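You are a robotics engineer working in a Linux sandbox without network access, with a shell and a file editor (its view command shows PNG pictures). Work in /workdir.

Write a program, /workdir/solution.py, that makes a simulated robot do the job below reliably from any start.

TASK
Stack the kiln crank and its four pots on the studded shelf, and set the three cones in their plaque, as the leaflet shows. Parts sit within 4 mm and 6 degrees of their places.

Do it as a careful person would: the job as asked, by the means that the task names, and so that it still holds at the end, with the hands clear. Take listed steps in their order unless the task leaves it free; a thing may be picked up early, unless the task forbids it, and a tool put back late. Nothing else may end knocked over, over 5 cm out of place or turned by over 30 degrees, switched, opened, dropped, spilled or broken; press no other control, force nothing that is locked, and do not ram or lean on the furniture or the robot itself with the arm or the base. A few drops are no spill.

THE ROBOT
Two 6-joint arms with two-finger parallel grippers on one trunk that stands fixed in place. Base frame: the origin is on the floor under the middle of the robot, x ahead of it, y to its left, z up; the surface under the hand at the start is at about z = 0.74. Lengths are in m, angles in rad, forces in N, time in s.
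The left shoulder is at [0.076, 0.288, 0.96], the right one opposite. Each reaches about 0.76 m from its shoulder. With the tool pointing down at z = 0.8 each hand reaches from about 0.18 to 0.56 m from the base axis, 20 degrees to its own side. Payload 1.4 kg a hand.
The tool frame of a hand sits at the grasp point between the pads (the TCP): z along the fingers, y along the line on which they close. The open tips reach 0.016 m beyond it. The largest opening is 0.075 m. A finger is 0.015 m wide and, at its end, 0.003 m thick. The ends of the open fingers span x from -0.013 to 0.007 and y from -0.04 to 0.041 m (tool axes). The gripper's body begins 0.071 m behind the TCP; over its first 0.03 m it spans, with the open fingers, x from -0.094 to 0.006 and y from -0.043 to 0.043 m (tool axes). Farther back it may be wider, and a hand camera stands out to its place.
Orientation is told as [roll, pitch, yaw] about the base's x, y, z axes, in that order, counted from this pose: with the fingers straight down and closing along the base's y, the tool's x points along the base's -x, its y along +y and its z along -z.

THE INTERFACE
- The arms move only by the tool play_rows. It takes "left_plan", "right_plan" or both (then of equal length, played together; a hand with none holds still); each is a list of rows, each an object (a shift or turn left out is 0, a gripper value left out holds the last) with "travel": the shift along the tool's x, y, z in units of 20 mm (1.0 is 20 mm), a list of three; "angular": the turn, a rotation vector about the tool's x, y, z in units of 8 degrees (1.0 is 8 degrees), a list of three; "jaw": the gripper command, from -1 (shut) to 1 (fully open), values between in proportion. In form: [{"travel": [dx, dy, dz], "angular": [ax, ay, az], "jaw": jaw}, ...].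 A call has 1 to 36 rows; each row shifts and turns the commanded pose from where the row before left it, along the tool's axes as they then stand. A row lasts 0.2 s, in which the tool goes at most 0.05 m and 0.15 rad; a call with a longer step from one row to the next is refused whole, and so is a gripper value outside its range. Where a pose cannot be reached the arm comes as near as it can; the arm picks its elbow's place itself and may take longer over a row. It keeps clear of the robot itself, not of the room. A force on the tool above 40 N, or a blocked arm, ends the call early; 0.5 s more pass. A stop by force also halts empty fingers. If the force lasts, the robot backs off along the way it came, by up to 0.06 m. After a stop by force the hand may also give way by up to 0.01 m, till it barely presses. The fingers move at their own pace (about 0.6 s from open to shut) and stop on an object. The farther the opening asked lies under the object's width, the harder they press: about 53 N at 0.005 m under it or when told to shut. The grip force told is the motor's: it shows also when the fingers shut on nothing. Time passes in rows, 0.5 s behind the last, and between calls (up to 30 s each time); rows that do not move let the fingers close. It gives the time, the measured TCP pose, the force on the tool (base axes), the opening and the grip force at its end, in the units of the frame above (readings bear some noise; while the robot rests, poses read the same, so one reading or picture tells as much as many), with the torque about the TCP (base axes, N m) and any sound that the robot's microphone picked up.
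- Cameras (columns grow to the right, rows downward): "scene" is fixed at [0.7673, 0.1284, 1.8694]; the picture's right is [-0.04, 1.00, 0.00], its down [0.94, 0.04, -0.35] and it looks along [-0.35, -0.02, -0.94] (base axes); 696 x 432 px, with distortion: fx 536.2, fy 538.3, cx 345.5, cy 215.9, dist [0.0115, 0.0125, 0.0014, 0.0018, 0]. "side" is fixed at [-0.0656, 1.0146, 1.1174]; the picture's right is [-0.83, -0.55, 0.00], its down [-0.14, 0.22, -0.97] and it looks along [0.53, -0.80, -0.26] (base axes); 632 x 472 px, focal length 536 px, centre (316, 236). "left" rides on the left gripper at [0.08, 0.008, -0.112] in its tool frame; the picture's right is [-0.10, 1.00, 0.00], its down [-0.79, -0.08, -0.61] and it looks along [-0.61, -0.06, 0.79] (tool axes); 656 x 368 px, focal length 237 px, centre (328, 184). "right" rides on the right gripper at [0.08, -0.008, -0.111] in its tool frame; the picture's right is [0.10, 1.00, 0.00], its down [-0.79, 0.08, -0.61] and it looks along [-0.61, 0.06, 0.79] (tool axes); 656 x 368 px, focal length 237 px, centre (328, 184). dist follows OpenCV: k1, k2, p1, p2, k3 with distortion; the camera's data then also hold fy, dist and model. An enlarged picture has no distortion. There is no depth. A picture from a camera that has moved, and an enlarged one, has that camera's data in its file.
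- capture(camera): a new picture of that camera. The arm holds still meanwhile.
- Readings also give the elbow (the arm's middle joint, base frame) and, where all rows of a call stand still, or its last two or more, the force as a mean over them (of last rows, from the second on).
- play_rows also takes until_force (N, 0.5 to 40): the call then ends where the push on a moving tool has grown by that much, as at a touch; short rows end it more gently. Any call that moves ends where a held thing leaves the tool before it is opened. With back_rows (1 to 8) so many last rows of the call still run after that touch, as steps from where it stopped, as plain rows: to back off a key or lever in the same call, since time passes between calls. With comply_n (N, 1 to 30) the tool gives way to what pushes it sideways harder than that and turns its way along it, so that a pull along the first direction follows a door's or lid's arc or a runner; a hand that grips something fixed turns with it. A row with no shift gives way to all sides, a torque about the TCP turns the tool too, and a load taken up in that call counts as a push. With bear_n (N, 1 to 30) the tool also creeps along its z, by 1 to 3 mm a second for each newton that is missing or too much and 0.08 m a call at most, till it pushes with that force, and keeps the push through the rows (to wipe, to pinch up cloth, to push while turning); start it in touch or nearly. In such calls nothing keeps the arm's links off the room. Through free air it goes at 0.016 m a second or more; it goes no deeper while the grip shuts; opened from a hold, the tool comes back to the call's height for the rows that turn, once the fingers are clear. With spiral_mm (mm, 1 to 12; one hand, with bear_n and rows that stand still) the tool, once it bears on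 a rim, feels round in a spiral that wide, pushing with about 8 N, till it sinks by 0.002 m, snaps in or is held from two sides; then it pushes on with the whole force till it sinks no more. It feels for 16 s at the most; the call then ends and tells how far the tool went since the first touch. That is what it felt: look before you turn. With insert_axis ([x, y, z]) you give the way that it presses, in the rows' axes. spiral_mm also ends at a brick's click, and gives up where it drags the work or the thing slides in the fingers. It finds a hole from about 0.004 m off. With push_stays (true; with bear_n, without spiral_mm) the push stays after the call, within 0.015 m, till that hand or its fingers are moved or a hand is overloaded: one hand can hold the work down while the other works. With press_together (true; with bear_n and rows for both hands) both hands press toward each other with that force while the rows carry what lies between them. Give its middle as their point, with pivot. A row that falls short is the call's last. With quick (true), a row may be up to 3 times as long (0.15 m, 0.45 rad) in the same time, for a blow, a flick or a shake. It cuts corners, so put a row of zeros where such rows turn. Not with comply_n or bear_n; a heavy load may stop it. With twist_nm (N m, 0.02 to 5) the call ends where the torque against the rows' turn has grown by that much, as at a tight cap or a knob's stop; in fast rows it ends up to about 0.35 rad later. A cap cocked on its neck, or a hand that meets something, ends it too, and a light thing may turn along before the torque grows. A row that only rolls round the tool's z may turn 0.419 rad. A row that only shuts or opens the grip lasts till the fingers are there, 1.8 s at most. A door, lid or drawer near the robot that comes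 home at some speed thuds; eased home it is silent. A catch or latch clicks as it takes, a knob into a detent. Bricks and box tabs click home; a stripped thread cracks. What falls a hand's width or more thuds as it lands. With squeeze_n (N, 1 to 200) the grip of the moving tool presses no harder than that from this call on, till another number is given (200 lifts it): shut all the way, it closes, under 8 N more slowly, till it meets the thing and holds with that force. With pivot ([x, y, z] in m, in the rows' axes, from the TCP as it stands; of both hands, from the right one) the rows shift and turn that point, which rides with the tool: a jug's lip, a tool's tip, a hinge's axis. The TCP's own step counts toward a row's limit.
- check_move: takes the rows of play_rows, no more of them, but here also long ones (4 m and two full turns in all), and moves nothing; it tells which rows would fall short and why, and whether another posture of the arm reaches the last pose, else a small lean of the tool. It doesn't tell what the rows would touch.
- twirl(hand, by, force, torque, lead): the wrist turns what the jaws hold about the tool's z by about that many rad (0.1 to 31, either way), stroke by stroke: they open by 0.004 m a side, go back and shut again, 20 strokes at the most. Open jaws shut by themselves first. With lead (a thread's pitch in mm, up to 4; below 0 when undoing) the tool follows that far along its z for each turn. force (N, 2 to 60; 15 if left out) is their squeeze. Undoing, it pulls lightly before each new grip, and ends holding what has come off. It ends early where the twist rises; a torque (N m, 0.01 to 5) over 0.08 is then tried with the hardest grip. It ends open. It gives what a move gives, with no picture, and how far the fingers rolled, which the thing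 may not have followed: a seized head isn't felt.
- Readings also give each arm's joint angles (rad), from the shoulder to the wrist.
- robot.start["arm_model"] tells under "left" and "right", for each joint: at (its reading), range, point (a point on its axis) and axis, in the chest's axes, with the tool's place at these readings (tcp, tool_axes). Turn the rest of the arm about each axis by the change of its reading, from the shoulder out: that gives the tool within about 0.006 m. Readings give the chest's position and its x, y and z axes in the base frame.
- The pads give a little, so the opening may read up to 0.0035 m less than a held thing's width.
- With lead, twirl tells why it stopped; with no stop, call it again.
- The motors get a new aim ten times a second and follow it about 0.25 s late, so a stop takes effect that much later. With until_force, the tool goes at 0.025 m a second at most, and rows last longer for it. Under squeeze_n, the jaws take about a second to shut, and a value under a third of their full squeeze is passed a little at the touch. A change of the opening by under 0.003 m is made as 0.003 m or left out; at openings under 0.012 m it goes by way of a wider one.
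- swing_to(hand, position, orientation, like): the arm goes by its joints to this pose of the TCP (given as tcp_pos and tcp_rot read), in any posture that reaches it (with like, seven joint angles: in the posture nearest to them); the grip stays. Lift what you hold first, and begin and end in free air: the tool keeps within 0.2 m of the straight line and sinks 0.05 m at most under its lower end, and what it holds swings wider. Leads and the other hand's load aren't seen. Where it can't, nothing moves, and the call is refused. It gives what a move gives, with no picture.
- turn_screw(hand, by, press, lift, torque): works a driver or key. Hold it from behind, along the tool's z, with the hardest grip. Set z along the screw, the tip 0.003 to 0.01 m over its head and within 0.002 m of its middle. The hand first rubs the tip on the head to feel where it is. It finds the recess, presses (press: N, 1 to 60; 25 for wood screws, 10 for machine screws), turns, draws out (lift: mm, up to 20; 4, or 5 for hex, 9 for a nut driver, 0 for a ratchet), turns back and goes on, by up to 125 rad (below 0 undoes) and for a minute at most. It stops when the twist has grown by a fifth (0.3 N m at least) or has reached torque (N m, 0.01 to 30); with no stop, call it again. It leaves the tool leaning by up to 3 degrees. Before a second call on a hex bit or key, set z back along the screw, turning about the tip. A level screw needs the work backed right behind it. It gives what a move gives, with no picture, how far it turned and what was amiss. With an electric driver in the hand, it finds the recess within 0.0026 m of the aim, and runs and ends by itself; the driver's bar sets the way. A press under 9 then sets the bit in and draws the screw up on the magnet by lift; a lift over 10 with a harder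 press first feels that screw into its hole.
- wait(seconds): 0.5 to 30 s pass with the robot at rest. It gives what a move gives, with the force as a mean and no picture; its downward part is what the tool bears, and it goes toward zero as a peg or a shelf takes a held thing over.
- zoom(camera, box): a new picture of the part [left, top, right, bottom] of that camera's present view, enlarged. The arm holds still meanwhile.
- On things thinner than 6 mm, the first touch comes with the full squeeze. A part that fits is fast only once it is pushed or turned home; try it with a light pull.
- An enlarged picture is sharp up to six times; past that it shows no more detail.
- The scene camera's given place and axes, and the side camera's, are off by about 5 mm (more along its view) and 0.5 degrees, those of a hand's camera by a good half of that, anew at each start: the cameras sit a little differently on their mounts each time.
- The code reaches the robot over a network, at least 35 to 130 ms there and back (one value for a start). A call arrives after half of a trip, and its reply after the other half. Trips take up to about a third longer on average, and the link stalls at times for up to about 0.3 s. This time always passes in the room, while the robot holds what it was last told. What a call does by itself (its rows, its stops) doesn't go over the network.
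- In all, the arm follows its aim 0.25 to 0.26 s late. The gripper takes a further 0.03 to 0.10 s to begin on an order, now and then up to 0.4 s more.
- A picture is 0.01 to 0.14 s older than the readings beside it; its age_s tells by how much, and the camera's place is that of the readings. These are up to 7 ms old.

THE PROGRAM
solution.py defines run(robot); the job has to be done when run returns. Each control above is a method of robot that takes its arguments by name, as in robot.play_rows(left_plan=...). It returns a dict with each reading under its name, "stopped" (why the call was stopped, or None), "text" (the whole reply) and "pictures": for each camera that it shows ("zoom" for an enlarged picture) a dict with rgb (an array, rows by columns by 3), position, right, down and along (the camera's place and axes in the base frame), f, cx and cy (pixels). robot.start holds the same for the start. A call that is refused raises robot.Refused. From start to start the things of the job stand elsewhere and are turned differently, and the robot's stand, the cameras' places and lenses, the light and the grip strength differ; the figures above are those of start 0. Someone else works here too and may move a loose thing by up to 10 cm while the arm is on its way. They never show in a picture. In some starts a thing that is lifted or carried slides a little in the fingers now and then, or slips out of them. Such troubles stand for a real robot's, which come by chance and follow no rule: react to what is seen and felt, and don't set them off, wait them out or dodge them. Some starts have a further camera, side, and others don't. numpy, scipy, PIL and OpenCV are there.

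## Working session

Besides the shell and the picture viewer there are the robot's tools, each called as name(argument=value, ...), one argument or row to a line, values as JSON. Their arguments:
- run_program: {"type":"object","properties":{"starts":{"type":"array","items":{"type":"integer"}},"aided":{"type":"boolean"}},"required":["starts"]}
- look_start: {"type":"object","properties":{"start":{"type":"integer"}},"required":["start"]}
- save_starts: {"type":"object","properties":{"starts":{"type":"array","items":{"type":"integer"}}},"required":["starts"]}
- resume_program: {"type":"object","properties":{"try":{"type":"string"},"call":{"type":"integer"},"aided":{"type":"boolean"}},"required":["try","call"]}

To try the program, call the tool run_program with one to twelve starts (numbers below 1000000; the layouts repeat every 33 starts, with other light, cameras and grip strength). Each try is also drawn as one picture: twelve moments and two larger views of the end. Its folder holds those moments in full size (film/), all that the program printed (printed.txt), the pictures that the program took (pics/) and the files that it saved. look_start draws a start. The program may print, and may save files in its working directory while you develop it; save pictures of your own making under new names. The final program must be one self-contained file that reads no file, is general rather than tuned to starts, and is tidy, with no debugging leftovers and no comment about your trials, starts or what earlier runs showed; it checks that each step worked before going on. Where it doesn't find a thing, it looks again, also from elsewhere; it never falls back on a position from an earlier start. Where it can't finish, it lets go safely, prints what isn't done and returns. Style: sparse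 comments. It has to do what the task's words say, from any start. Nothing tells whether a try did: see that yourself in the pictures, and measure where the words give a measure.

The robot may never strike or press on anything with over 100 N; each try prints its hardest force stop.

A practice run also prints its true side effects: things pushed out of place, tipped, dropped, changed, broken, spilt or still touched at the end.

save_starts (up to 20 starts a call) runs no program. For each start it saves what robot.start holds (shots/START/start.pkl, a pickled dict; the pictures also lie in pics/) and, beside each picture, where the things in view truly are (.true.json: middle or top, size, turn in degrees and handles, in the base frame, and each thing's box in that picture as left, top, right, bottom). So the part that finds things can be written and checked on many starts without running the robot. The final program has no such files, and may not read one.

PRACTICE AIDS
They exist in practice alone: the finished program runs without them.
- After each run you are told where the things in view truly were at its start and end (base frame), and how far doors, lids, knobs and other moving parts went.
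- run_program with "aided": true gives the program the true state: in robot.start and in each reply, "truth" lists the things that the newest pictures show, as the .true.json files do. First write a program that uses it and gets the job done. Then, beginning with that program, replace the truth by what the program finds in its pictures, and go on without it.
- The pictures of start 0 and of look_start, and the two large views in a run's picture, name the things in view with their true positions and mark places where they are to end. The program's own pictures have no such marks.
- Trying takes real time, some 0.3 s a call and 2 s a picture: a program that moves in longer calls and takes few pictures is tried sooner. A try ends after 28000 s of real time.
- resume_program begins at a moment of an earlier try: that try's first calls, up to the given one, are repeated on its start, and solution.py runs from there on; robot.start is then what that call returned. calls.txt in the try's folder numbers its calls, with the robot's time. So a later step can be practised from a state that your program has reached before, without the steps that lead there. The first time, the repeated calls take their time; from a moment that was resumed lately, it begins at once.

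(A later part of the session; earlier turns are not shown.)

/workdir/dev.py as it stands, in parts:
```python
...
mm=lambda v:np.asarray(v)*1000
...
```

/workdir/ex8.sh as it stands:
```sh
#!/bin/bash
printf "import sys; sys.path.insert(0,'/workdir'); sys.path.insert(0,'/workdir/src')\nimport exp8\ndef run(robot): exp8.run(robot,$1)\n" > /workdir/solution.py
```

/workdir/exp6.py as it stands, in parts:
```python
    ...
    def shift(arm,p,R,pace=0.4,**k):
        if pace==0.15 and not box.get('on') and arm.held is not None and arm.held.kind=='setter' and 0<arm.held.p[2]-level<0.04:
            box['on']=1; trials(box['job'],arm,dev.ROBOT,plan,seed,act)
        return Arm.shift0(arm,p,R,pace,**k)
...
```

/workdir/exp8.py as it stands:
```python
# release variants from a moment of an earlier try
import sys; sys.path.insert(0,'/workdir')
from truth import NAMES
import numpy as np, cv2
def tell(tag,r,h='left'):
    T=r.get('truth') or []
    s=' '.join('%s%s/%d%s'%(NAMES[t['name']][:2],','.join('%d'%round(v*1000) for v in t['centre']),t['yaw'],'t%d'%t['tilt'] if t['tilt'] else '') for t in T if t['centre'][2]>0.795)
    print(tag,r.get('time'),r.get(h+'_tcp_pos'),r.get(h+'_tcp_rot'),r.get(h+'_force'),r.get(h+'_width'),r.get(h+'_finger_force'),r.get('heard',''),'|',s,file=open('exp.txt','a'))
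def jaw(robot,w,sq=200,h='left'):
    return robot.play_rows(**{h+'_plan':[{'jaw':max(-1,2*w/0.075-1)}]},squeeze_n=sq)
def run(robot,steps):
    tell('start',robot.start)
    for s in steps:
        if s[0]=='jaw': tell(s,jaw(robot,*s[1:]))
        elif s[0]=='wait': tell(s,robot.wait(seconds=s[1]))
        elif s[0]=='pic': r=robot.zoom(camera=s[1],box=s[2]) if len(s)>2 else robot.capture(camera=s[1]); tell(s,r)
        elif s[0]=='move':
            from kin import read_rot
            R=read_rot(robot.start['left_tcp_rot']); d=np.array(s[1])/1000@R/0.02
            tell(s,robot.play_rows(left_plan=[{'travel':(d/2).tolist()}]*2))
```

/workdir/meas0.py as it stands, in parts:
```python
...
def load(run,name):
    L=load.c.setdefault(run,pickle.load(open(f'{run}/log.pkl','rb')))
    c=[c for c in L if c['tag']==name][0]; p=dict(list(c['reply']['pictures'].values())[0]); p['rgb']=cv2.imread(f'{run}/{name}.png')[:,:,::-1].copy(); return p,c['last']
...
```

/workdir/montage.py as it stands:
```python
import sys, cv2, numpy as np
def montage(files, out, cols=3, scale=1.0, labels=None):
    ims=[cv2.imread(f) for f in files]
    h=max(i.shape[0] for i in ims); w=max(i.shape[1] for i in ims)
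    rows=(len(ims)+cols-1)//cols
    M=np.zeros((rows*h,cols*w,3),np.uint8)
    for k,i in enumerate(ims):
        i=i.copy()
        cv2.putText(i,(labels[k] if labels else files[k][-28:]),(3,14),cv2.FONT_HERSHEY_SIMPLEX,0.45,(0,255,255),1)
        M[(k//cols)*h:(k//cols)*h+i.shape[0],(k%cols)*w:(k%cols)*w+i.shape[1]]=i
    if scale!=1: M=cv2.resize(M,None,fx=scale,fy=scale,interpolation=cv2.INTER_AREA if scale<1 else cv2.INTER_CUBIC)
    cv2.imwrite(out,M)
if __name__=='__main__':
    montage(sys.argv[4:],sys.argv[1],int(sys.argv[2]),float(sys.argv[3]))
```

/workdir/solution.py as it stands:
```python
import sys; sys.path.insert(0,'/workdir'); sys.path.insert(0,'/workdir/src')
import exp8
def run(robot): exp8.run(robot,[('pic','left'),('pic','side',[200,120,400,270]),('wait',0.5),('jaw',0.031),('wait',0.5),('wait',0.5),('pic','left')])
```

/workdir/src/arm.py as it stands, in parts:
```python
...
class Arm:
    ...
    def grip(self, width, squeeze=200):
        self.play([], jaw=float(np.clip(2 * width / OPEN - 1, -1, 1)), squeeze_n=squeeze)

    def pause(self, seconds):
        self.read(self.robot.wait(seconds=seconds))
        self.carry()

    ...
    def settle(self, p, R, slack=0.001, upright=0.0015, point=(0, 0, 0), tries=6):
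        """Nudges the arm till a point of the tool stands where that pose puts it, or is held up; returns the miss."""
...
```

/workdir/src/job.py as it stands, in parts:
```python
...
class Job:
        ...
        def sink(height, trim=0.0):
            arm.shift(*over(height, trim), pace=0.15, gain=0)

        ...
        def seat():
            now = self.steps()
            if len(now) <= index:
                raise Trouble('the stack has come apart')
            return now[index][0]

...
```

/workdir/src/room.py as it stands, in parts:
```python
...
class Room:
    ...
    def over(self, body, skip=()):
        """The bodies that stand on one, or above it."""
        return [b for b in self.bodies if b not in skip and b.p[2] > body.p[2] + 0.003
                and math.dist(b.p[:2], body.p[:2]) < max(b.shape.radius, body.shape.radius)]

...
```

View /workdir/tmp/a.png

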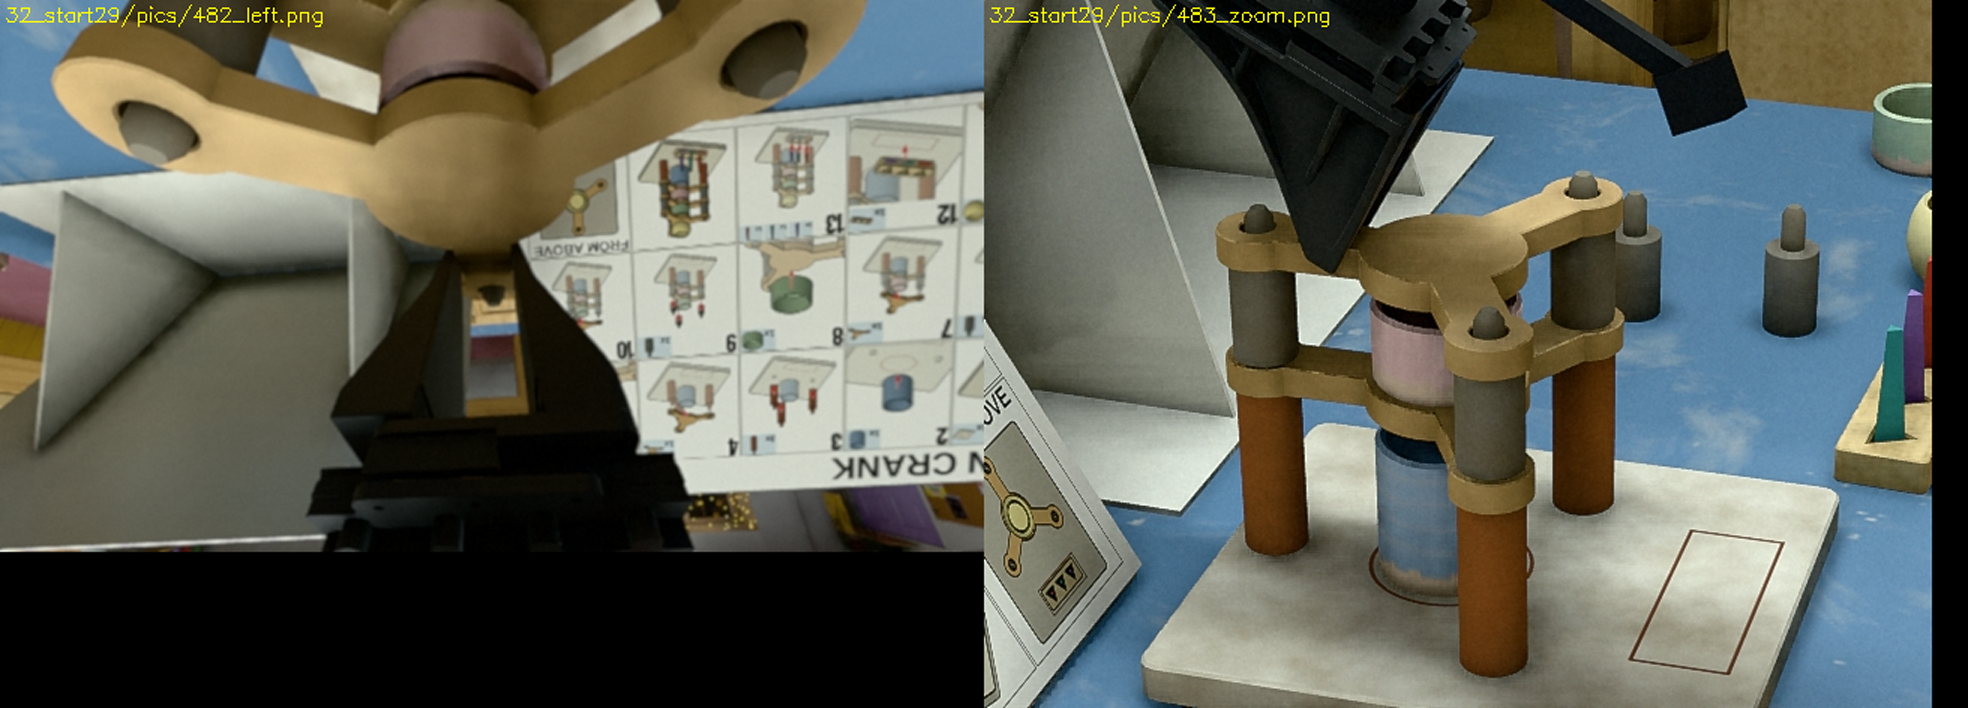

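```bash
cd /workdir && ./ex8.sh "[('pic','side',[225,145,330,224]),('pic','side',[280,140,385,219]),('pic','left',[30,40,180,124]),('pic','left',[440,0,590,84]),('pic','left',[270,160,380,222]),('jaw',0,15),('jaw',0,5),('jaw',0,2),('jaw',0,1),('wait',0.5),('jaw',0.031),('wait',0.5),('wait',0.5)]"
```

```text
(no output)
```

resume_program(
  try="030_start29",
  call=435,
  aided=true,
)

```text
start 29: the program ran to its end; ended at 724 s after 13 calls; force stops 0; side effects: none; picture: runs/033_start29/film.png
truly, at the start (base frame, m): studded kiln shelf middle [0.48, 0.209, 0.752], turned -89.0 degrees; blue sake cup middle [0.276, -0.202, 0.768], turned -180.0 degrees; tall crank pillar middle [0.545, -0.006, 0.785], turned -169.0 degrees; tall crank pillar middle [0.431, -0.117, 0.785], turned -127.0 degrees; tall crank pillar middle [0.379, -0.07, 0.785], turned 41.0 degrees; three-armed setter middle [0.348, 0.404, 0.746], turned 179.0 degrees; pink ramekin middle [0.515, -0.157, 0.755], turned -157.0 degrees; short crank pillar middle [0.282, -0.042, 0.77], turned -157.0 degrees; short crank pillar middle [0.43, -0.067, 0.77], turned 66.0 degrees; short crank pillar middle [0.275, -0.126, 0.77], turned 61.0 degrees; three-armed setter middle [0.532, 0.434, 0.746], turned -90.0 degrees; green ramekin middle [0.407, -0.284, 0.755], turned -109.0 degrees; short crank pillar middle [0.429, 0.029, 0.77], turned 91.0 degrees; short crank pillar middle [0.428, -0.203, 0.77], turned -135.0 degrees; short crank pillar middle [0.503, -0.061, 0.77], turned 157.0 degrees; three-armed setter middle [0.463, 0.624, 0.746], turned -156.0 degrees
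truly, at the end (base frame, m): studded kiln shelf middle [0.48, 0.209, 0.752], turned -89.0 degrees; blue sake cup middle [0.503, 0.209, 0.784], turned -133.0 degrees; tall crank pillar middle [0.573, 0.212, 0.801], turned -152.0 degrees; tall crank pillar middle [0.465, 0.271, 0.801], turned 119.0 degrees; tall crank pillar middle [0.467, 0.147, 0.801], turned 73.0 degrees; three-armed setter middle [0.494, 0.194, 0.884], turned 151.0 degrees; pink ramekin middle [0.502, 0.21, 0.853], turned -125.0 degrees; short crank pillar middle [0.282, -0.042, 0.77], turned -157.0 degrees; short crank pillar middle [0.43, -0.067, 0.77], turned 66.0 degrees; short crank pillar middle [0.573, 0.212, 0.868], turned 109.0 degrees; three-armed setter middle [0.493, 0.194, 0.832], turned 151.0 degrees; green ramekin middle [0.407, -0.284, 0.755], turned -109.0 degrees; short crank pillar middle [0.465, 0.272, 0.868], turned 107.0 degrees; short crank pillar middle [0.467, 0.148, 0.868], turned -103.0 degrees; short crank pillar middle [0.503, -0.061, 0.77], turned 157.0 degrees; three-armed setter middle [0.463, 0.624, 0.746], turned -156.0 degrees
```

```bash
cd /workdir; tail -9 runs/033_start29/exp.txt; python montage.py tmp/a.png 3 1 runs/033_start29/pics/48[2-6]_zoom.png
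```

```text
('pic', 'left', [270, 160, 380, 222]) None None None None None None  | ta573,212,801/-152 ta465,271,801/119 ta467,147,801/73 se494,194,884/151 pi502,210,853/-125 sh573,212,868/109 se493,194,832/151 sh465,272,868/107 sh467,148,868/-103
('jaw', 0, 15) 715.8 [0.5399, 0.2097, 0.8976] [-0.007, -0.503, 0.007] [-1.0, -0.6, 3.0] 0.0216 19.0  | ta573,212,801/-152 ta465,271,801/119 ta467,147,801/73 se494,194,884/151 pi502,210,853/-125 sh573,212,868/109 se493,194,832/151 sh465,272,868/107 sh467,148,868/-103
('jaw', 0, 5) 716.7 [0.5399, 0.2093, 0.8976] [-0.005, -0.503, 0.005] [0.1, 0.9, 1.9] 0.0218 7.3  | ta573,212,801/-152 ta465,271,801/119 ta467,147,801/73 se494,194,884/151 pi502,210,853/-125 sh573,212,868/109 se493,194,832/151 sh465,272,868/107 sh467,148,868/-103
('jaw', 0, 2) 718.1 [0.5399, 0.2096, 0.8977] [-0.005, -0.503, 0.005] [-0.6, 0.8, 1.6] 0.0218 5.8  | ta573,212,801/-152 ta465,271,801/119 ta467,147,801/73 se494,194,884/151 pi502,210,853/-125 sh573,212,868/109 se493,194,832/151 sh465,272,868/107 sh467,148,868/-103
('jaw', 0, 1) 719.4 [0.5401, 0.2084, 0.8979] [-0.005, -0.504, 0.005] [-0.2, 1.3, 3.0] 0.0218 5.7  | ta573,212,801/-152 ta465,271,801/119 ta467,147,801/73 se494,194,884/151 pi502,210,853/-125 sh573,212,868/109 se493,194,832/151 sh465,272,868/107 sh467,148,868/-103
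('wait', 0.5) 720.6 [0.5401, 0.2086, 0.8981] [-0.005, -0.506, 0.006] [2.0, 0.2, 2.1] 0.0218 5.9  | ta573,212,801/-152 ta465,271,801/119 ta467,147,801/73 se494,194,884/151 pi502,210,853/-125 sh573,212,868/109 se493,194,832/151 sh465,272,868/107 sh467,148,868/-103
('jaw', 0.031) 722.1 [0.5403, 0.2095, 0.898] [-0.007, -0.508, 0.005] [0.4, -0.1, -0.4] 0.0309 0.0  | ta573,212,801/-152 ta465,271,801/119 ta467,147,801/73 se494,194,884/151 pi502,210,853/-125 sh573,212,868/109 se493,194,832/151 sh465,272,868/107 sh467,148,868/-103
('wait', 0.5) 723.2 [0.5403, 0.2095, 0.898] [-0.007, -0.508, 0.005] [0.6, 0.5, 0.2] 0.0309 0.0  | ta573,212,801/-152 ta465,271,801/119 ta467,147,801/73 se494,194,884/151 pi502,210,853/-125 sh573,212,868/109 se493,194,832/151 sh465,272,868/107 sh467,148,868/-103
('wait', 0.5) 724.4 [0.5403, 0.2095, 0.8979] [-0.007, -0.508, 0.005] [0.6, -1.0, -0.7] 0.0309 0.1  | ta573,212,801/-152 ta465,271,801/119 ta467,147,801/73 se494,194,884/151 pi502,210,853/-125 sh573,212,868/109 se493,194,832/151 sh465,272,868/107 sh467,148,868/-103
```

View /workdir/tmp/a.png

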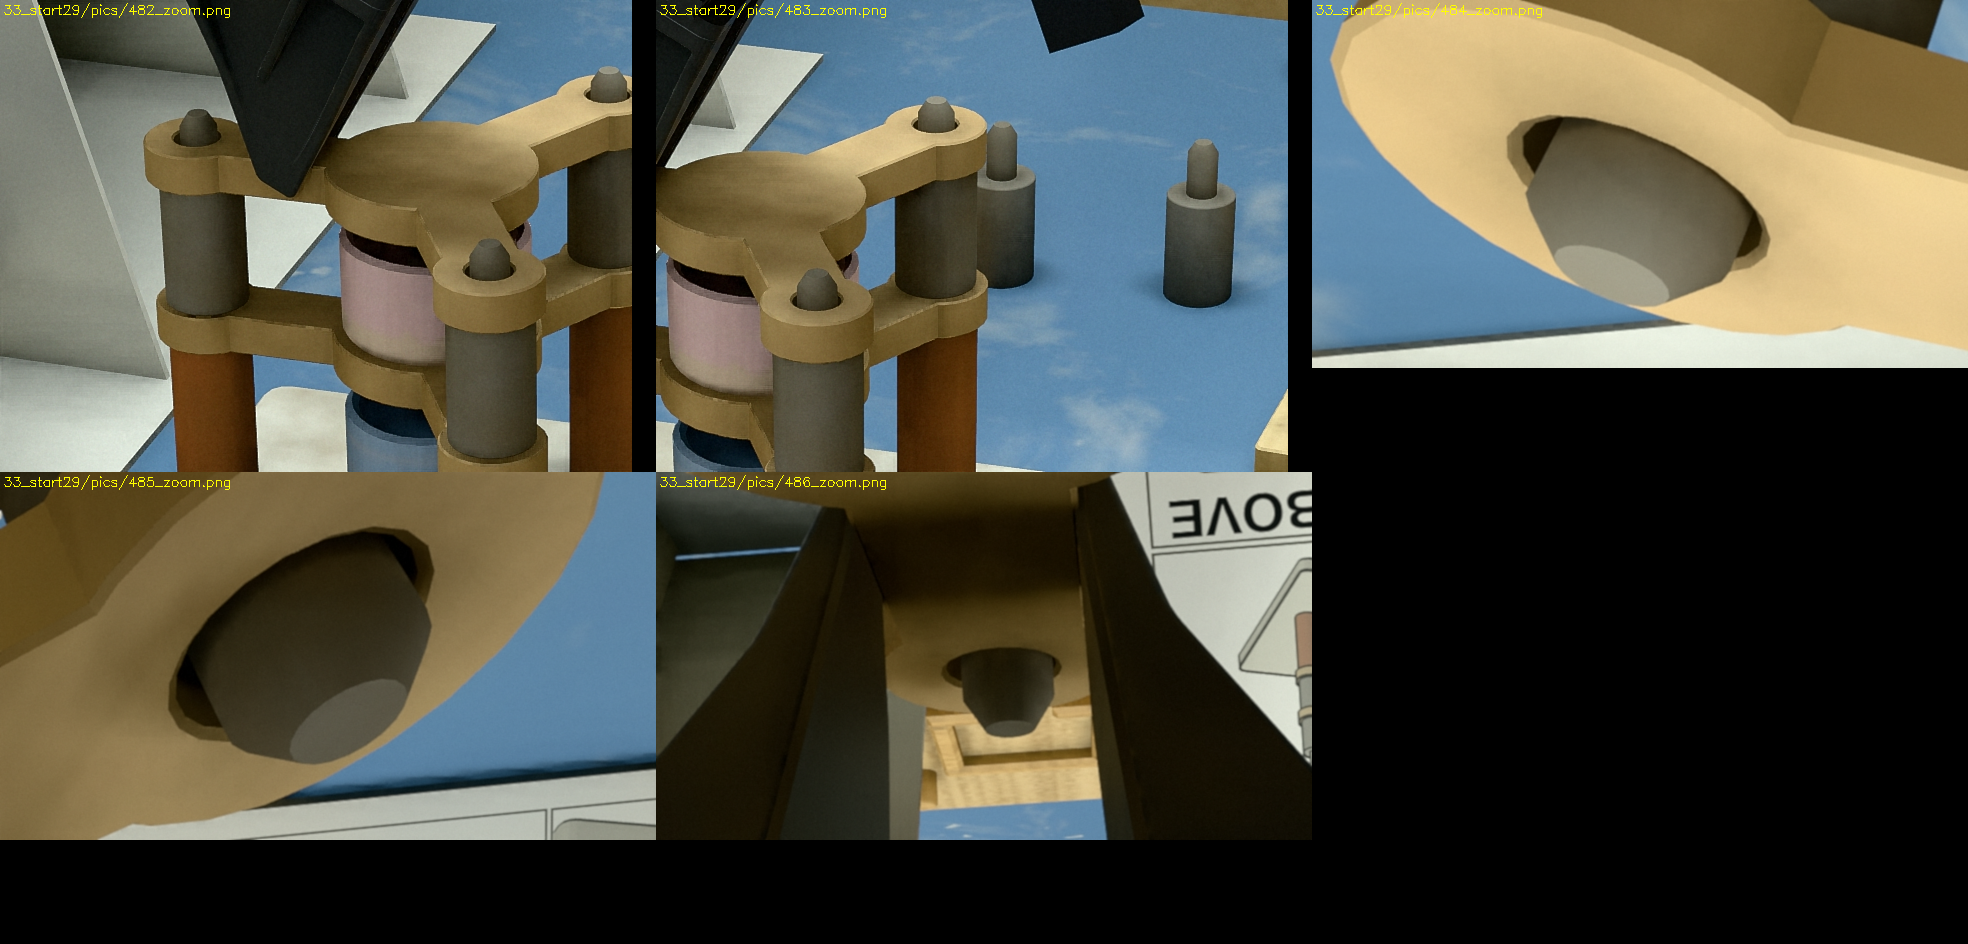

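```bash
cd /workdir && ./ex8.sh "[('jaw',0,5),('jaw',0.031),('wait',0.5),('jaw',0,45),('jaw',0.031),('wait',0.5),('jaw',0,45),('jaw',0.031),('wait',0.5),('jaw',0,45),('move',(0,0,-1.5)),('jaw',0.031),('wait',0.5)]"
```

```text
(no output)
```

resume_program(
  try="030_start29",
  call=435,
  aided=true,
)

```text
start 29: the program ran to its end; ended at 729 s after 13 calls; force stops 0; side effects: none; picture: runs/034_start29/film.png
truly, at the start (base frame, m): studded kiln shelf middle [0.48, 0.209, 0.752], turned -89.0 degrees; blue sake cup middle [0.276, -0.202, 0.768], turned -180.0 degrees; tall crank pillar middle [0.545, -0.006, 0.785], turned -169.0 degrees; tall crank pillar middle [0.431, -0.117, 0.785], turned -127.0 degrees; tall crank pillar middle [0.379, -0.07, 0.785], turned 41.0 degrees; three-armed setter middle [0.348, 0.404, 0.746], turned 179.0 degrees; pink ramekin middle [0.515, -0.157, 0.755], turned -157.0 degrees; short crank pillar middle [0.282, -0.042, 0.77], turned -157.0 degrees; short crank pillar middle [0.43, -0.067, 0.77], turned 66.0 degrees; short crank pillar middle [0.275, -0.126, 0.77], turned 61.0 degrees; three-armed setter middle [0.532, 0.434, 0.746], turned -90.0 degrees; green ramekin middle [0.407, -0.284, 0.755], turned -109.0 degrees; short crank pillar middle [0.429, 0.029, 0.77], turned 91.0 degrees; short crank pillar middle [0.428, -0.203, 0.77], turned -135.0 degrees; short crank pillar middle [0.503, -0.061, 0.77], turned 157.0 degrees; three-armed setter middle [0.463, 0.624, 0.746], turned -156.0 degrees
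truly, at the end (base frame, m): studded kiln shelf middle [0.48, 0.209, 0.752], turned -89.0 degrees; blue sake cup middle [0.503, 0.209, 0.784], turned -133.0 degrees; tall crank pillar middle [0.573, 0.212, 0.801], turned -152.0 degrees; tall crank pillar middle [0.465, 0.271, 0.801], turned 119.0 degrees; tall crank pillar middle [0.467, 0.147, 0.801], turned 73.0 degrees; three-armed setter middle [0.494, 0.194, 0.884], turned 151.0 degrees; pink ramekin middle [0.502, 0.21, 0.853], turned -125.0 degrees; short crank pillar middle [0.282, -0.042, 0.77], turned -157.0 degrees; short crank pillar middle [0.43, -0.067, 0.77], turned 66.0 degrees; short crank pillar middle [0.573, 0.212, 0.868], turned 109.0 degrees; three-armed setter middle [0.493, 0.194, 0.832], turned 151.0 degrees; green ramekin middle [0.407, -0.284, 0.755], turned -109.0 degrees; short crank pillar middle [0.465, 0.272, 0.868], turned 107.0 degrees; short crank pillar middle [0.467, 0.148, 0.868], turned -103.0 degrees; short crank pillar middle [0.503, -0.061, 0.77], turned 157.0 degrees; three-armed setter middle [0.463, 0.624, 0.746], turned -156.0 degrees
```

```bash
cd /workdir; cat runs/034_start29/exp.txt
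```

```text
start 713.6 [0.5399, 0.2095, 0.8977] [-0.007, -0.502, 0.005] [-0.5, -0.8, 1.9] 0.0214 44.9  | ta573,212,801/-152 ta465,271,801/119 ta467,147,801/73 se494,194,884/151 pi502,210,853/-125 sh573,212,868/109 se493,194,832/151 sh465,272,868/107 sh467,148,868/-103
('jaw', 0, 5) 715.0 [0.5399, 0.2098, 0.8977] [-0.007, -0.503, 0.007] [-0.9, -0.5, 2.0] 0.0218 9.1  | ta573,212,801/-152 ta465,271,801/119 ta467,147,801/73 se494,194,884/151 pi502,210,853/-125 sh573,212,868/109 se493,194,832/151 sh465,272,868/107 sh467,148,868/-103
('jaw', 0.031) 716.4 [0.5398, 0.2093, 0.8975] [-0.007, -0.503, 0.007] [-0.1, -0.1, 1.3] 0.0309 0.0  | ta573,212,801/-152 ta465,271,801/119 ta467,147,801/73 se494,194,884/151 pi502,210,853/-125 sh573,212,868/109 se493,194,832/151 sh465,272,868/107 sh467,148,868/-103
('wait', 0.5) 717.5 [0.5398, 0.2093, 0.8974] [-0.007, -0.503, 0.007] [-0.3, 0.5, 1.4] 0.0309 0.0  | ta573,212,801/-152 ta465,271,801/119 ta467,147,801/73 se494,194,884/151 pi502,210,853/-125 sh573,212,868/109 se493,194,832/151 sh465,272,868/107 sh467,148,868/-103
('jaw', 0, 45) 718.8 [0.5394, 0.2094, 0.8966] [-0.007, -0.501, 0.006] [-0.5, 1.5, 1.4] 0.0216 45.2  | ta573,212,801/-152 ta465,271,801/119 ta467,147,801/73 se494,194,884/151 pi502,210,853/-125 sh573,212,868/109 se493,194,832/151 sh465,272,868/107 sh467,148,868/-103
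('jaw', 0.031) 719.9 [0.5394, 0.2095, 0.8966] [-0.007, -0.501, 0.006] [-0.3, 0.1, 0.4] 0.0315 0.0  | ta573,212,801/-152 ta465,271,801/119 ta467,147,801/73 se494,194,884/151 pi502,210,853/-125 sh573,212,868/109 se493,194,832/151 sh465,272,868/107 sh467,148,868/-103
('wait', 0.5) 721.0 [0.5394, 0.2095, 0.8965] [-0.007, -0.501, 0.006] [-0.1, 0.1, 0.3] 0.0315 0.0  | ta573,212,801/-152 ta465,271,801/119 ta467,147,801/73 se494,194,884/151 pi502,210,853/-125 sh573,212,868/109 se493,194,832/151 sh465,272,868/107 sh467,148,868/-103
('jaw', 0, 45) 722.3 [0.5393, 0.2096, 0.8964] [-0.007, -0.501, 0.006] [-0.5, 0.6, -0.1] 0.0216 45.4  | ta573,212,801/-152 ta465,271,801/119 ta467,147,801/73 se494,194,884/151 pi502,210,853/-125 sh573,212,868/109 se493,194,832/151 sh465,272,868/107 sh467,148,868/-103
('jaw', 0.031) 723.3 [0.5393, 0.2092, 0.8964] [-0.007, -0.501, 0.006] [-0.3, 0.3, 0.6] 0.0315 0.1  | ta573,212,801/-152 ta465,271,801/119 ta467,147,801/73 se494,194,884/151 pi502,210,853/-125 sh573,212,868/109 se493,194,832/151 sh465,272,868/107 sh467,148,868/-103
('wait', 0.5) 724.5 [0.5393, 0.2092, 0.8963] [-0.007, -0.501, 0.006] [-0.3, -0.5, 0.6] 0.0315 0.0  | ta573,212,801/-152 ta465,271,801/119 ta467,147,801/73 se494,194,884/151 pi502,210,853/-125 sh573,212,868/109 se493,194,832/151 sh465,272,868/107 sh467,148,868/-103
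('jaw', 0, 45) 725.7 [0.5394, 0.2093, 0.8962] [-0.007, -0.501, 0.006] [0.1, -0.1, 1.8] 0.0216 44.9  | ta573,212,801/-152 ta465,271,801/119 ta467,147,801/73 se494,194,884/151 pi502,210,853/-125 sh573,212,868/109 se493,194,832/151 sh465,272,868/107 sh467,148,868/-103
('move', (0, 0, -1.5)) 726.8 [0.5393, 0.2089, 0.8961] [-0.007, -0.501, 0.006] [-1.3, 1.0, 3.0] 0.0216 44.9  | ta573,212,801/-152 ta465,271,801/119 ta467,147,801/73 se494,194,884/151 pi502,210,853/-125 sh573,212,868/109 se493,194,832/151 sh465,272,868/107 sh467,148,868/-103
('jaw', 0.031) 727.8 [0.5393, 0.2093, 0.8961] [-0.007, -0.501, 0.006] [-0.3, 0.1, 1.4] 0.0315 0.0  | ta573,212,801/-152 ta465,271,801/119 ta467,147,801/73 se494,194,884/151 pi502,210,853/-125 sh573,212,868/109 se493,194,832/151 sh465,272,868/107 sh467,148,868/-103
('wait', 0.5) 729.0 [0.5395, 0.2094, 0.8962] [-0.007, -0.501, 0.006] [-0.3, -0.5, 1.5] 0.0315 0.0  | ta573,212,801/-152 ta465,271,801/119 ta467,147,801/73 se494,194,884/151 pi502,210,853/-125 sh573,212,868/109 se493,194,832/151 sh465,272,868/107 sh467,148,868/-103
```

```bash
cd /workdir && cat > exp9.py <<'E'
import sys; sys.path.insert(0,'/workdir')
import exp6; from exp6 import *
def act(v,arm,robot,over,rng):
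    body=arm.held; p0,R0=over(0); seat=p0+R0@arm.load[0]; T=exp(np.r_[v['tilt'],0]/1000); R1=T@R0; p1=seat-R1@arm.load[0]
    at=lambda d,h:(p1+np.r_[d,h],R1); sink=lambda d,h:arm.shift(*at(d,h),pace=0.15,gain=0); d=np.zeros(2)
    arm.shift(*at(d,0.009)); arm.settle(*at(d,0.009),0.001,0.0015,arm.load[0],tries=2)
    sink(d,0)
    for depth in (0.001,0.002):
        if body.p[2]-seat[2]>0.0009: sink(d,-depth)
    arm.bearing=False; sink(d,-0.002)
    for _ in range(4):
        miss=(body.p-seat)[:2]
        if np.hypot(*miss)<0.0007: break
        d=d-0.8*miss; sink(d,-0.002)
    arm.pause(1); return 'tilt %s got %s'%(v['tilt'],mm(log(body.R@(R0@arm.load[1]).T)))
def eased(arm,robot): arm.grip(0,5); arm.grip(0.031)
def run(robot,resume,which,n=12,sizes=(8,14)):
    tilts=[np.array([math.cos(a),math.sin(a)])*sizes[k%2] for k,a in enumerate(np.arange(n)*2.4)]
    plan=[dict(name=w,off=0.0002,tilt=t,**({'open':eased} if w=='eased' else {})) for w in which for t in tilts]
    exp6.run(robot,resume,plan,act=act)
E
printf "import sys; sys.path.insert(0,'/workdir')\nimport exp9\ndef run(robot): exp9.run(robot,('030_start29',423),('eased','direct'),16)\n" > solution.py; grep EXP runs/025_start16/out.txt | cut -c1-190 | head -30
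```

```text
[12] EXP 0 P2  e [-0.4 -1.2 -1. ] z 0 t0 pil 000 snap [0 0 0] jump [0.  0.  0.2] Fz 2.4 lift (0, 0, 0) down (0, 0, 0) open (0, 0, 0)  
[20] EXP 1 P0  e [-0.4 -0.6 -0.1] z 0 t0 pil 000 snap [0 0 0] jump [ 0.1  0.1 -0.5] Fz 0.1 lift (0, 0, 0) down (0, 0, 1) open (0, 0, 1)  
[27] EXP 2 H1  e [-0.4  0.1  1.6] z 2 t0 pil 100 snap [ 1  0 -2] jump [ 0.7 -0.4  0.8] Fz -1.5 lift (0, 0, 0) down (0, 0, 0) open (0, 0, 0)  
[35] EXP 3 H3  e [0.7 0.3 6.2] z 6 t0 pil 000 snap [ 0  0 -6] jump [ 3.3 -0.9  2.2] Fz -0.1 lift (0, 0, 0) down (0, 0, 0) open (0, 0, 0)  
[43] EXP 4 P5  e [-0.6 -0.7 -0.3] z 0 t0 pil 000 snap [0 0 0] jump [-0.1 -0.5 -0. ] Fz 2.4 lift (0, 0, 0) down (0, 0, 0) open (0, 0, 0)  
[56] EXP 5 P2 RATTLE e [0.5 0.3 1.4] z 2 t2 pil 120 snap [ 3 -1 -2] jump [-0.3  0.7 -0.7] Fz 0.8 lift (0, 0, 0) down (5, 11, 2) open (15, 53, 2)  (0, 0, 0) (0, 0, 0) (0, 0, 0) (0, 0, 0) 
[61] EXP 6 P0  e [ 0.5 -0.4  1. ] z 0 t0 pil 000 snap [0 0 0] jump [-1.2  0.3 -2.5] Fz 1.4 lift (0, 0, 0) down (0, 0, 0) open (0, 0, 0)  
[66] EXP 7 H1  e [-0.9 -0.2  3.3] z 3 t0 pil 000 snap [ 1  0 -3] jump [ 2.9 -0.4  1.5] Fz 0.2 lift (0, 0, 0) down (0, 0, 0) open (0, 0, 0)  
[77] EXP 8 H3 RATTLE e [-0.1 -0.5  5.5] z 5 t0 pil 000 snap [-1 -1 -3] jump [ 0.7 -0.5  0.3] Fz -1.5 lift (0, 0, 0) down (0, 0, 0) open (18, 90, 6)  (18, 146, 18) (0, 0, 0) (0, 0, 0) (0, 0, 
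[82] EXP 9 P5  e [0.4 0.3 0.1] z 3 t2 pil 000 snap [ 0  0 -3] jump [-0.5  0.  -3.6] Fz 2.8 lift (0, 0, 1) down (0, 1, 0) open (0, 0, 0)  
[89] EXP 10 P2  e [ 0.   0.4 -0.3] z 0 t0 pil 000 snap [0 0 0] jump [ 0.2 -0.1  0.2] Fz 0.4 lift (0, 0, 0) down (0, 0, 0) open (0, 0, 0)  
[96] EXP 11 P0  e [-0.3  0.3  0.3] z 0 t0 pil 000 snap [0 0 0] jump [0.  0.1 0. ] Fz -0.9 lift (0, 0, 0) down (0, 0, 0) open (0, 0, 0)  
[101] EXP 12 H1  e [0.9 0.2 3.7] z 3 t0 pil 000 snap [ 0  0 -3] jump [ 1.7 -0.3  2. ] Fz -0.9 lift (0, 0, 0) down (0, 0, 0) open (0, 0, 0)  
[108] EXP 13 H3  e [ 0.8 -0.7  5.3] z 5 t0 pil 000 snap [ 0  0 -5] jump [ 2.8 -0.4  0.1] Fz -1.5 lift (0, 0, 0) down (0, 0, 0) open (0, 0, 0)  
[117] EXP 14 P5  e [ 1.  -0.5 -0. ] z 0 t0 pil 000 snap [0 1 0] jump [-0.3 -0.3 -0.7] Fz 2.4 lift (0, 0, 0) down (0, 0, 0) open (0, 0, 0)  
[124] EXP 15 P2  e [-1.1 -0.6  0.5] z 0 t0 pil 000 snap [0 0 0] jump [-0.2  0.1 -1.6] Fz 2.5 lift (0, 0, 0) down (0, 12, 4) open (0, 0, 0)  
[132] EXP 16 P0  e [-0.3 -0.2  1. ] z 1 t1 pil 000 snap [ 0  0 -1] jump [ 1.1 -0.3 -0.2] Fz 0.7 lift (0, 0, 0) down (0, 0, 0) open (0, 0, 0)  
[140] EXP 17 H1  e [-0.4  0.6  2.1] z 1 t0 pil 000 snap [ 0  0 -1] jump [ 2.9 -1.1  1.4] Fz -0.9 lift (0, 0, 0) down (0, 0, 0) open (0, 0, 0)  
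[147] EXP 18 H3  e [ 0.2 -1.   6.3] z 6 t0 pil 000 snap [ 0  0 -6] jump [ 2.2 -0.5  3.3] Fz -1.8 lift (0, 0, 0) down (0, 0, 0) open (0, 0, 0)  
[156] EXP 19 P5  e [1.4 1.2 0.3] z 0 t0 pil 000 snap [0 0 0] jump [-0.1 -0.2 -1.5] Fz 2.9 lift (0, 0, 0) down (0, 0, 0) open (0, 0, 0)  
[163] EXP 20 P2  e [-1.3  0.9 -0.5] z 0 t0 pil 000 snap [0 0 0] jump [0.  0.1 0. ] Fz -0.3 lift (0, 0, 0) down (0, 1, 0) open (0, 0, 0)  
[172] EXP 21 P0  e [-0.   0.9  0.3] z 0 t0 pil 000 snap [0 0 0] jump [ 0.1 -0.6  0.2] Fz 0.3 lift (0, 0, 0) down (0, 0, 0) open (0, 0, 0)  
[178] EXP 22 H1  e [-0.1  0.4  3.3] z 3 t0 pil 000 snap [ 0  0 -3] jump [ 3.  -0.8  2. ] Fz -1.1 lift (0, 0, 0) down (0, 0, 0) open (0, 0, 0)  
[186] EXP 23 H3  e [ 1.1 -0.   6.5] z 6 t0 pil 000 snap [ 0  0 -6] jump [ 2.2 -0.5  0.9] Fz -1.3 lift (0, 1, 0) down (0, 0, 0) open (0, 0, 0)  
[194] EXP 24 P5  e [ 0.4  0.4 -0.3] z 0 t0 pil 000 snap [0 0 0] jump [-0.5  0.2 -1.4] Fz 2.6 lift (0, 0, 0) down (0, 0, 0) open (0, 0, 0)  
[203] EXP 25 P2  e [ 0.3 -1.1  0.1] z 0 t0 pil 000 snap [0 0 0] jump [ 0.4  0.1 -1.2] Fz 0.5 lift (0, 0, 0) down (0, 1, 0) open (0, 0, 0)  
[214] EXP 26 P0 RATTLE e [ 2.3 -0.1  0.7] z 3 t2 pil 122 snap [-2 -1 -3] jump [-0.5 -0.6 -0.4] Fz -0.2 lift (0, 0, 0) down (15, 33, 3) open (14, 37, 0)  (0, 0, 0) (0, 0, 0) (0, 0, 0) (0, 0, 
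[219] EXP 27 H1  e [-0.1  0.4  2.4] z 2 t0 pil 000 snap [ 1  0 -2] jump [ 3.  -0.5  0.9] Fz -2.6 lift (0, 0, 0) down (0, 0, 0) open (0, 0, 0)  
[228] EXP 28 H3  e [0.4 0.8 5.1] z 5 t0 pil 000 snap [ 0  0 -5] jump [ 0.  -0.1 -1.6] Fz -0.8 lift (0, 0, 0) down (0, 0, 0) open (0, 1, 0)  
[235] EXP 29 P5  e [-0.7 -0.1 -0.1] z 0 t0 pil 000 snap [0 0 0] jump [-0.2  0.2 -1.8] Fz 0.9 lift (0, 0, 0) down (0, 0, 0) open (0, 0, 0)  
```

resume_program(
  try="030_start29",
  call=423,
  aided=true,
)

```text
start 29: the program ran to its end; ended at 1013 s after 252 calls; force stops 0; side effects: crank setter is still touched; picture: runs/035_start29/film.png
truly, at the start (base frame, m): studded kiln shelf middle [0.48, 0.209, 0.752], turned -89.0 degrees; blue sake cup middle [0.276, -0.202, 0.768], turned -180.0 degrees; tall crank pillar middle [0.545, -0.006, 0.785], turned -169.0 degrees; tall crank pillar middle [0.431, -0.117, 0.785], turned -127.0 degrees; tall crank pillar middle [0.379, -0.07, 0.785], turned 41.0 degrees; three-armed setter middle [0.348, 0.404, 0.746], turned 179.0 degrees; pink ramekin middle [0.515, -0.157, 0.755], turned -157.0 degrees; short crank pillar middle [0.282, -0.042, 0.77], turned -157.0 degrees; short crank pillar middle [0.43, -0.067, 0.77], turned 66.0 degrees; short crank pillar middle [0.275, -0.126, 0.77], turned 61.0 degrees; three-armed setter middle [0.532, 0.434, 0.746], turned -90.0 degrees; green ramekin middle [0.407, -0.284, 0.755], turned -109.0 degrees; short crank pillar middle [0.429, 0.029, 0.77], turned 91.0 degrees; short crank pillar middle [0.428, -0.203, 0.77], turned -135.0 degrees; short crank pillar middle [0.503, -0.061, 0.77], turned 157.0 degrees; three-armed setter middle [0.463, 0.624, 0.746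], turned -156.0 degrees
truly, at the end (base frame, m): studded kiln shelf middle [0.479, 0.209, 0.752], turned -89.0 degrees; blue sake cup middle [0.503, 0.209, 0.784], turned -133.0 degrees; tall crank pillar middle [0.574, 0.21, 0.801], turned -166.0 degrees; tall crank pillar middle [0.465, 0.271, 0.801], turned 118.0 degrees; tall crank pillar middle [0.467, 0.146, 0.801], turned 82.0 degrees; three-armed setter middle [0.487, 0.196, 0.881], turned 151.0 degrees; pink ramekin middle [0.504, 0.2, 0.853], turned -119.0 degrees; short crank pillar middle [0.282, -0.042, 0.77], turned -157.0 degrees; short crank pillar middle [0.43, -0.067, 0.77], turned 66.0 degrees; short crank pillar middle [0.571, 0.212, 0.869], turned 97.0 degrees; three-armed setter middle [0.493, 0.193, 0.832], turned 151.0 degrees; green ramekin middle [0.407, -0.284, 0.755], turned -109.0 degrees; short crank pillar middle [0.314, 0.414, 0.753], turned -20.0 degrees; short crank pillar middle [0.463, 0.148, 0.869], turned -149.0 degrees; short crank pillar middle [0.503, -0.061, 0.77], turned 157.0 degrees; three-armed setter middle [0.463, 0.624, 0.746], turned -156.0 degrees
dev abort
```

```bash
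cd /workdir; grep "EXP" runs/035_start29/out.txt | sed 's/  */ /g; s/\[ /[/g' | cut -c1-230
```

```text
[16] EXP 0 eased e [-0.2 -0.3 -0.1] z 0 t0 pil 000 snap [0 1 0] jump [0. -0.8 -1.1] Fz 0.76 lift (0, 0, 0) down (0, 0, 0) open (0, 0, 0) tilt [8. 0.] got [5.7 -3.7 1.9]
[27] EXP 1 eased e [0.3 0.7 -0. ] z 0 t0 pil 000 snap [0 0 0] jump [0.5 0.2 -1. ] Fz 1.97 lift (0, 0, 0) down (0, 0, 0) open (0, 0, 0) tilt [-10.3 9.5] got [-7.9 6.9 -0.2]
[39] EXP 2 eased e [-0.5 -0.1 0.2] z 0 t0 pil 000 snap [0 0 0] jump [0.1 -0.1 -1.1] Fz 2.47 lift (0, 0, 0) down (0, 0, 0) open (0, 0, 0) tilt [0.7 -8. ] got [1.1 -10.3 0. ]
[55] EXP 3 eased e [-0.1 0.2 0.1] z 0 t1 pil 000 snap [-1 -1 0] jump [-2.9 0.2 -0.3] Fz 0.04 lift (0, 0, 0) down (0, 0, 0) open (0, 0, 0) tilt [8.5 11.1] got [7.2 0.5 -0.4]
[66] EXP 4 eased e [0. 0.2 0.3] z 0 t0 pil 000 snap [0 0 0] jump [-0.4 -0.6 -0.3] Fz 1.02 lift (0, 0, 0) down (0, 0, 0) open (0, 0, 0) tilt [-7.9 -1.4] got [-2.1 -2.6 -0.3]
[81] EXP 5 eased e [0.2 -0.3 0.7] z 1 t1 pil 000 snap [0 0 -1] jump [-0.4 1.9 -3.3] Fz 1.68 lift (0, 0, 0) down (0, 0, 0) open (0, 0, 0) tilt [11.8 -7.5] got [0.4 -10.9 -4.8]
[96] EXP 6 eased e [-0.9 -0.5 0.1] z 0 t0 pil 000 snap [0 0 0] jump [-0.9 0.2 -2.9] Fz 0.29 lift (0, 0, 0) down (0, 1, 0) open (0, 0, 0) tilt [-2.1 7.7] got [-2.2 0. -1.8]
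[108] EXP 7 eased e [0.3 0.1 0.8] z 1 t1 pil 000 snap [0 0 -1] jump [-0.4 0.1 -1.3] Fz 2.17 lift (0, 0, 0) down (0, 0, 0) open (0, 0, 0) tilt [-6.4 -12.4] got [-3.5 -19.9 0. ]
[120] EXP 8 eased e [0. -0.3 0.3] z 0 t0 pil 000 snap [0 0 0] jump [0.3 0. -0.3] Fz 2.93 lift (0, 0, 1) down (0, 0, 0) open (0, 0, 1) tilt [7.5 2.7] got [4.3 -1.8 0.2]
[130] EXP 9 eased e [0.2 0.8 0.2] z 1 t0 pil 000 snap [0 0 -1] jump [-0.1 -0.2 -0.3] Fz 3.38 lift (0, 0, 0) down (0, 0, 0) open (0, 0, 0) tilt [-12.9 5.3] got [-6.7 0.5 2.7]
[146] EXP 10 eased e [-0.2 -0.2 0.5] z 0 t1 pil 000 snap [0 0 0] jump [-0.3 2. -3.5] Fz 0.87 lift (0, 0, 0) down (0, 0, 0) open (0, 0, 0) tilt [3.4 -7.2] got [-10.8 -2.4 -3.8]
[162] EXP 11 eased e [0.3 0.1 -0. ] z 0 t0 pil 000 snap [-1 0 0] jump [-2.5 0.5 -0. ] Fz 0.49 lift (0, 0, 0) down (0, 0, 0) open (0, 0, 0) tilt [4.2 13.4] got [-2.7 -0. 4. ]
[172] EXP 12 eased e [0.2 0. -0.2] z 0 t0 pil 000 snap [0 0 0] jump [-1.1 -0.4 -3.5] Fz 1.84 lift (0, 0, 0) down (0, 0, 0) open (0, 0, 0) tilt [-6.9 -4. ] got [-3.1 -2.6 0.8]
[185] EXP 13 eased e [-0. -0.5 0.4] z 0 t0 pil 000 snap [0 -1 0] jump [0. -0. -0.6] Fz 2.27 lift (0, 0, 0) down (0, 0, 0) open (0, 0, 0) tilt [13.7 -3. ] got [6.8 -3.8 -1.7]
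[199] EXP 14 eased e [-0. 0.1 0.4] z 0 t0 pil 000 snap [0 0 0] jump [-0.3 0. -0.4] Fz 1.07 lift (0, 0, 0) down (0, 0, 1) open (0, 0, 1) tilt [-4.6 6.5] got [-0. 0. -5.]
[208] EXP 15 eased e [-0.2 -0.2 0.5] z 0 t1 pil 000 snap [1 0 0] jump [-0.1 0. -1. ] Fz 3.42 lift (0, 0, 0) down (0, 0, 0) open (0, 0, 0) tilt [-1.8 -13.9] got [-2.5 -14.3 -2.2]
[222] EXP 16 direct e [-0. -0.4 -0.3] z 0 t0 pil 000 snap [0 0 0] jump [-0.1 -0.1 -0.1] Fz 1.98 lift (0, 0, 0) down (0, 0, 0) open (0, 0, 0) tilt [8. 0.] got [0.5 0.3 0. ]
[236] EXP 17 direct e [0.4 0.4 0.7] z 1 t1 pil 000 snap [0 0 -1] jump [-0.8 0.4 -1.7] Fz 0.04 lift (0, 0, 0) down (0, 0, 0) open (0, 0, 0) tilt [-10.3 9.5] got [-8.3 11.1 1.2]
[252] EXP 18 direct RATTLE e [0.3 -0.3 0.7] z 1 t1 pil 001 snap [0 -2 4] jump [2.9 -0.6 1.3] Fz 2.23 lift (0, 0, 0) down (0, 0, 0) open (19, 138, 4) (25, 61, 7) (0, 0, 0) (0, 0, 0) (0, 0, 0) tilt [0.7 -8. ] got [-5.7 -12. -0.5]
[252] EXPLODED
```

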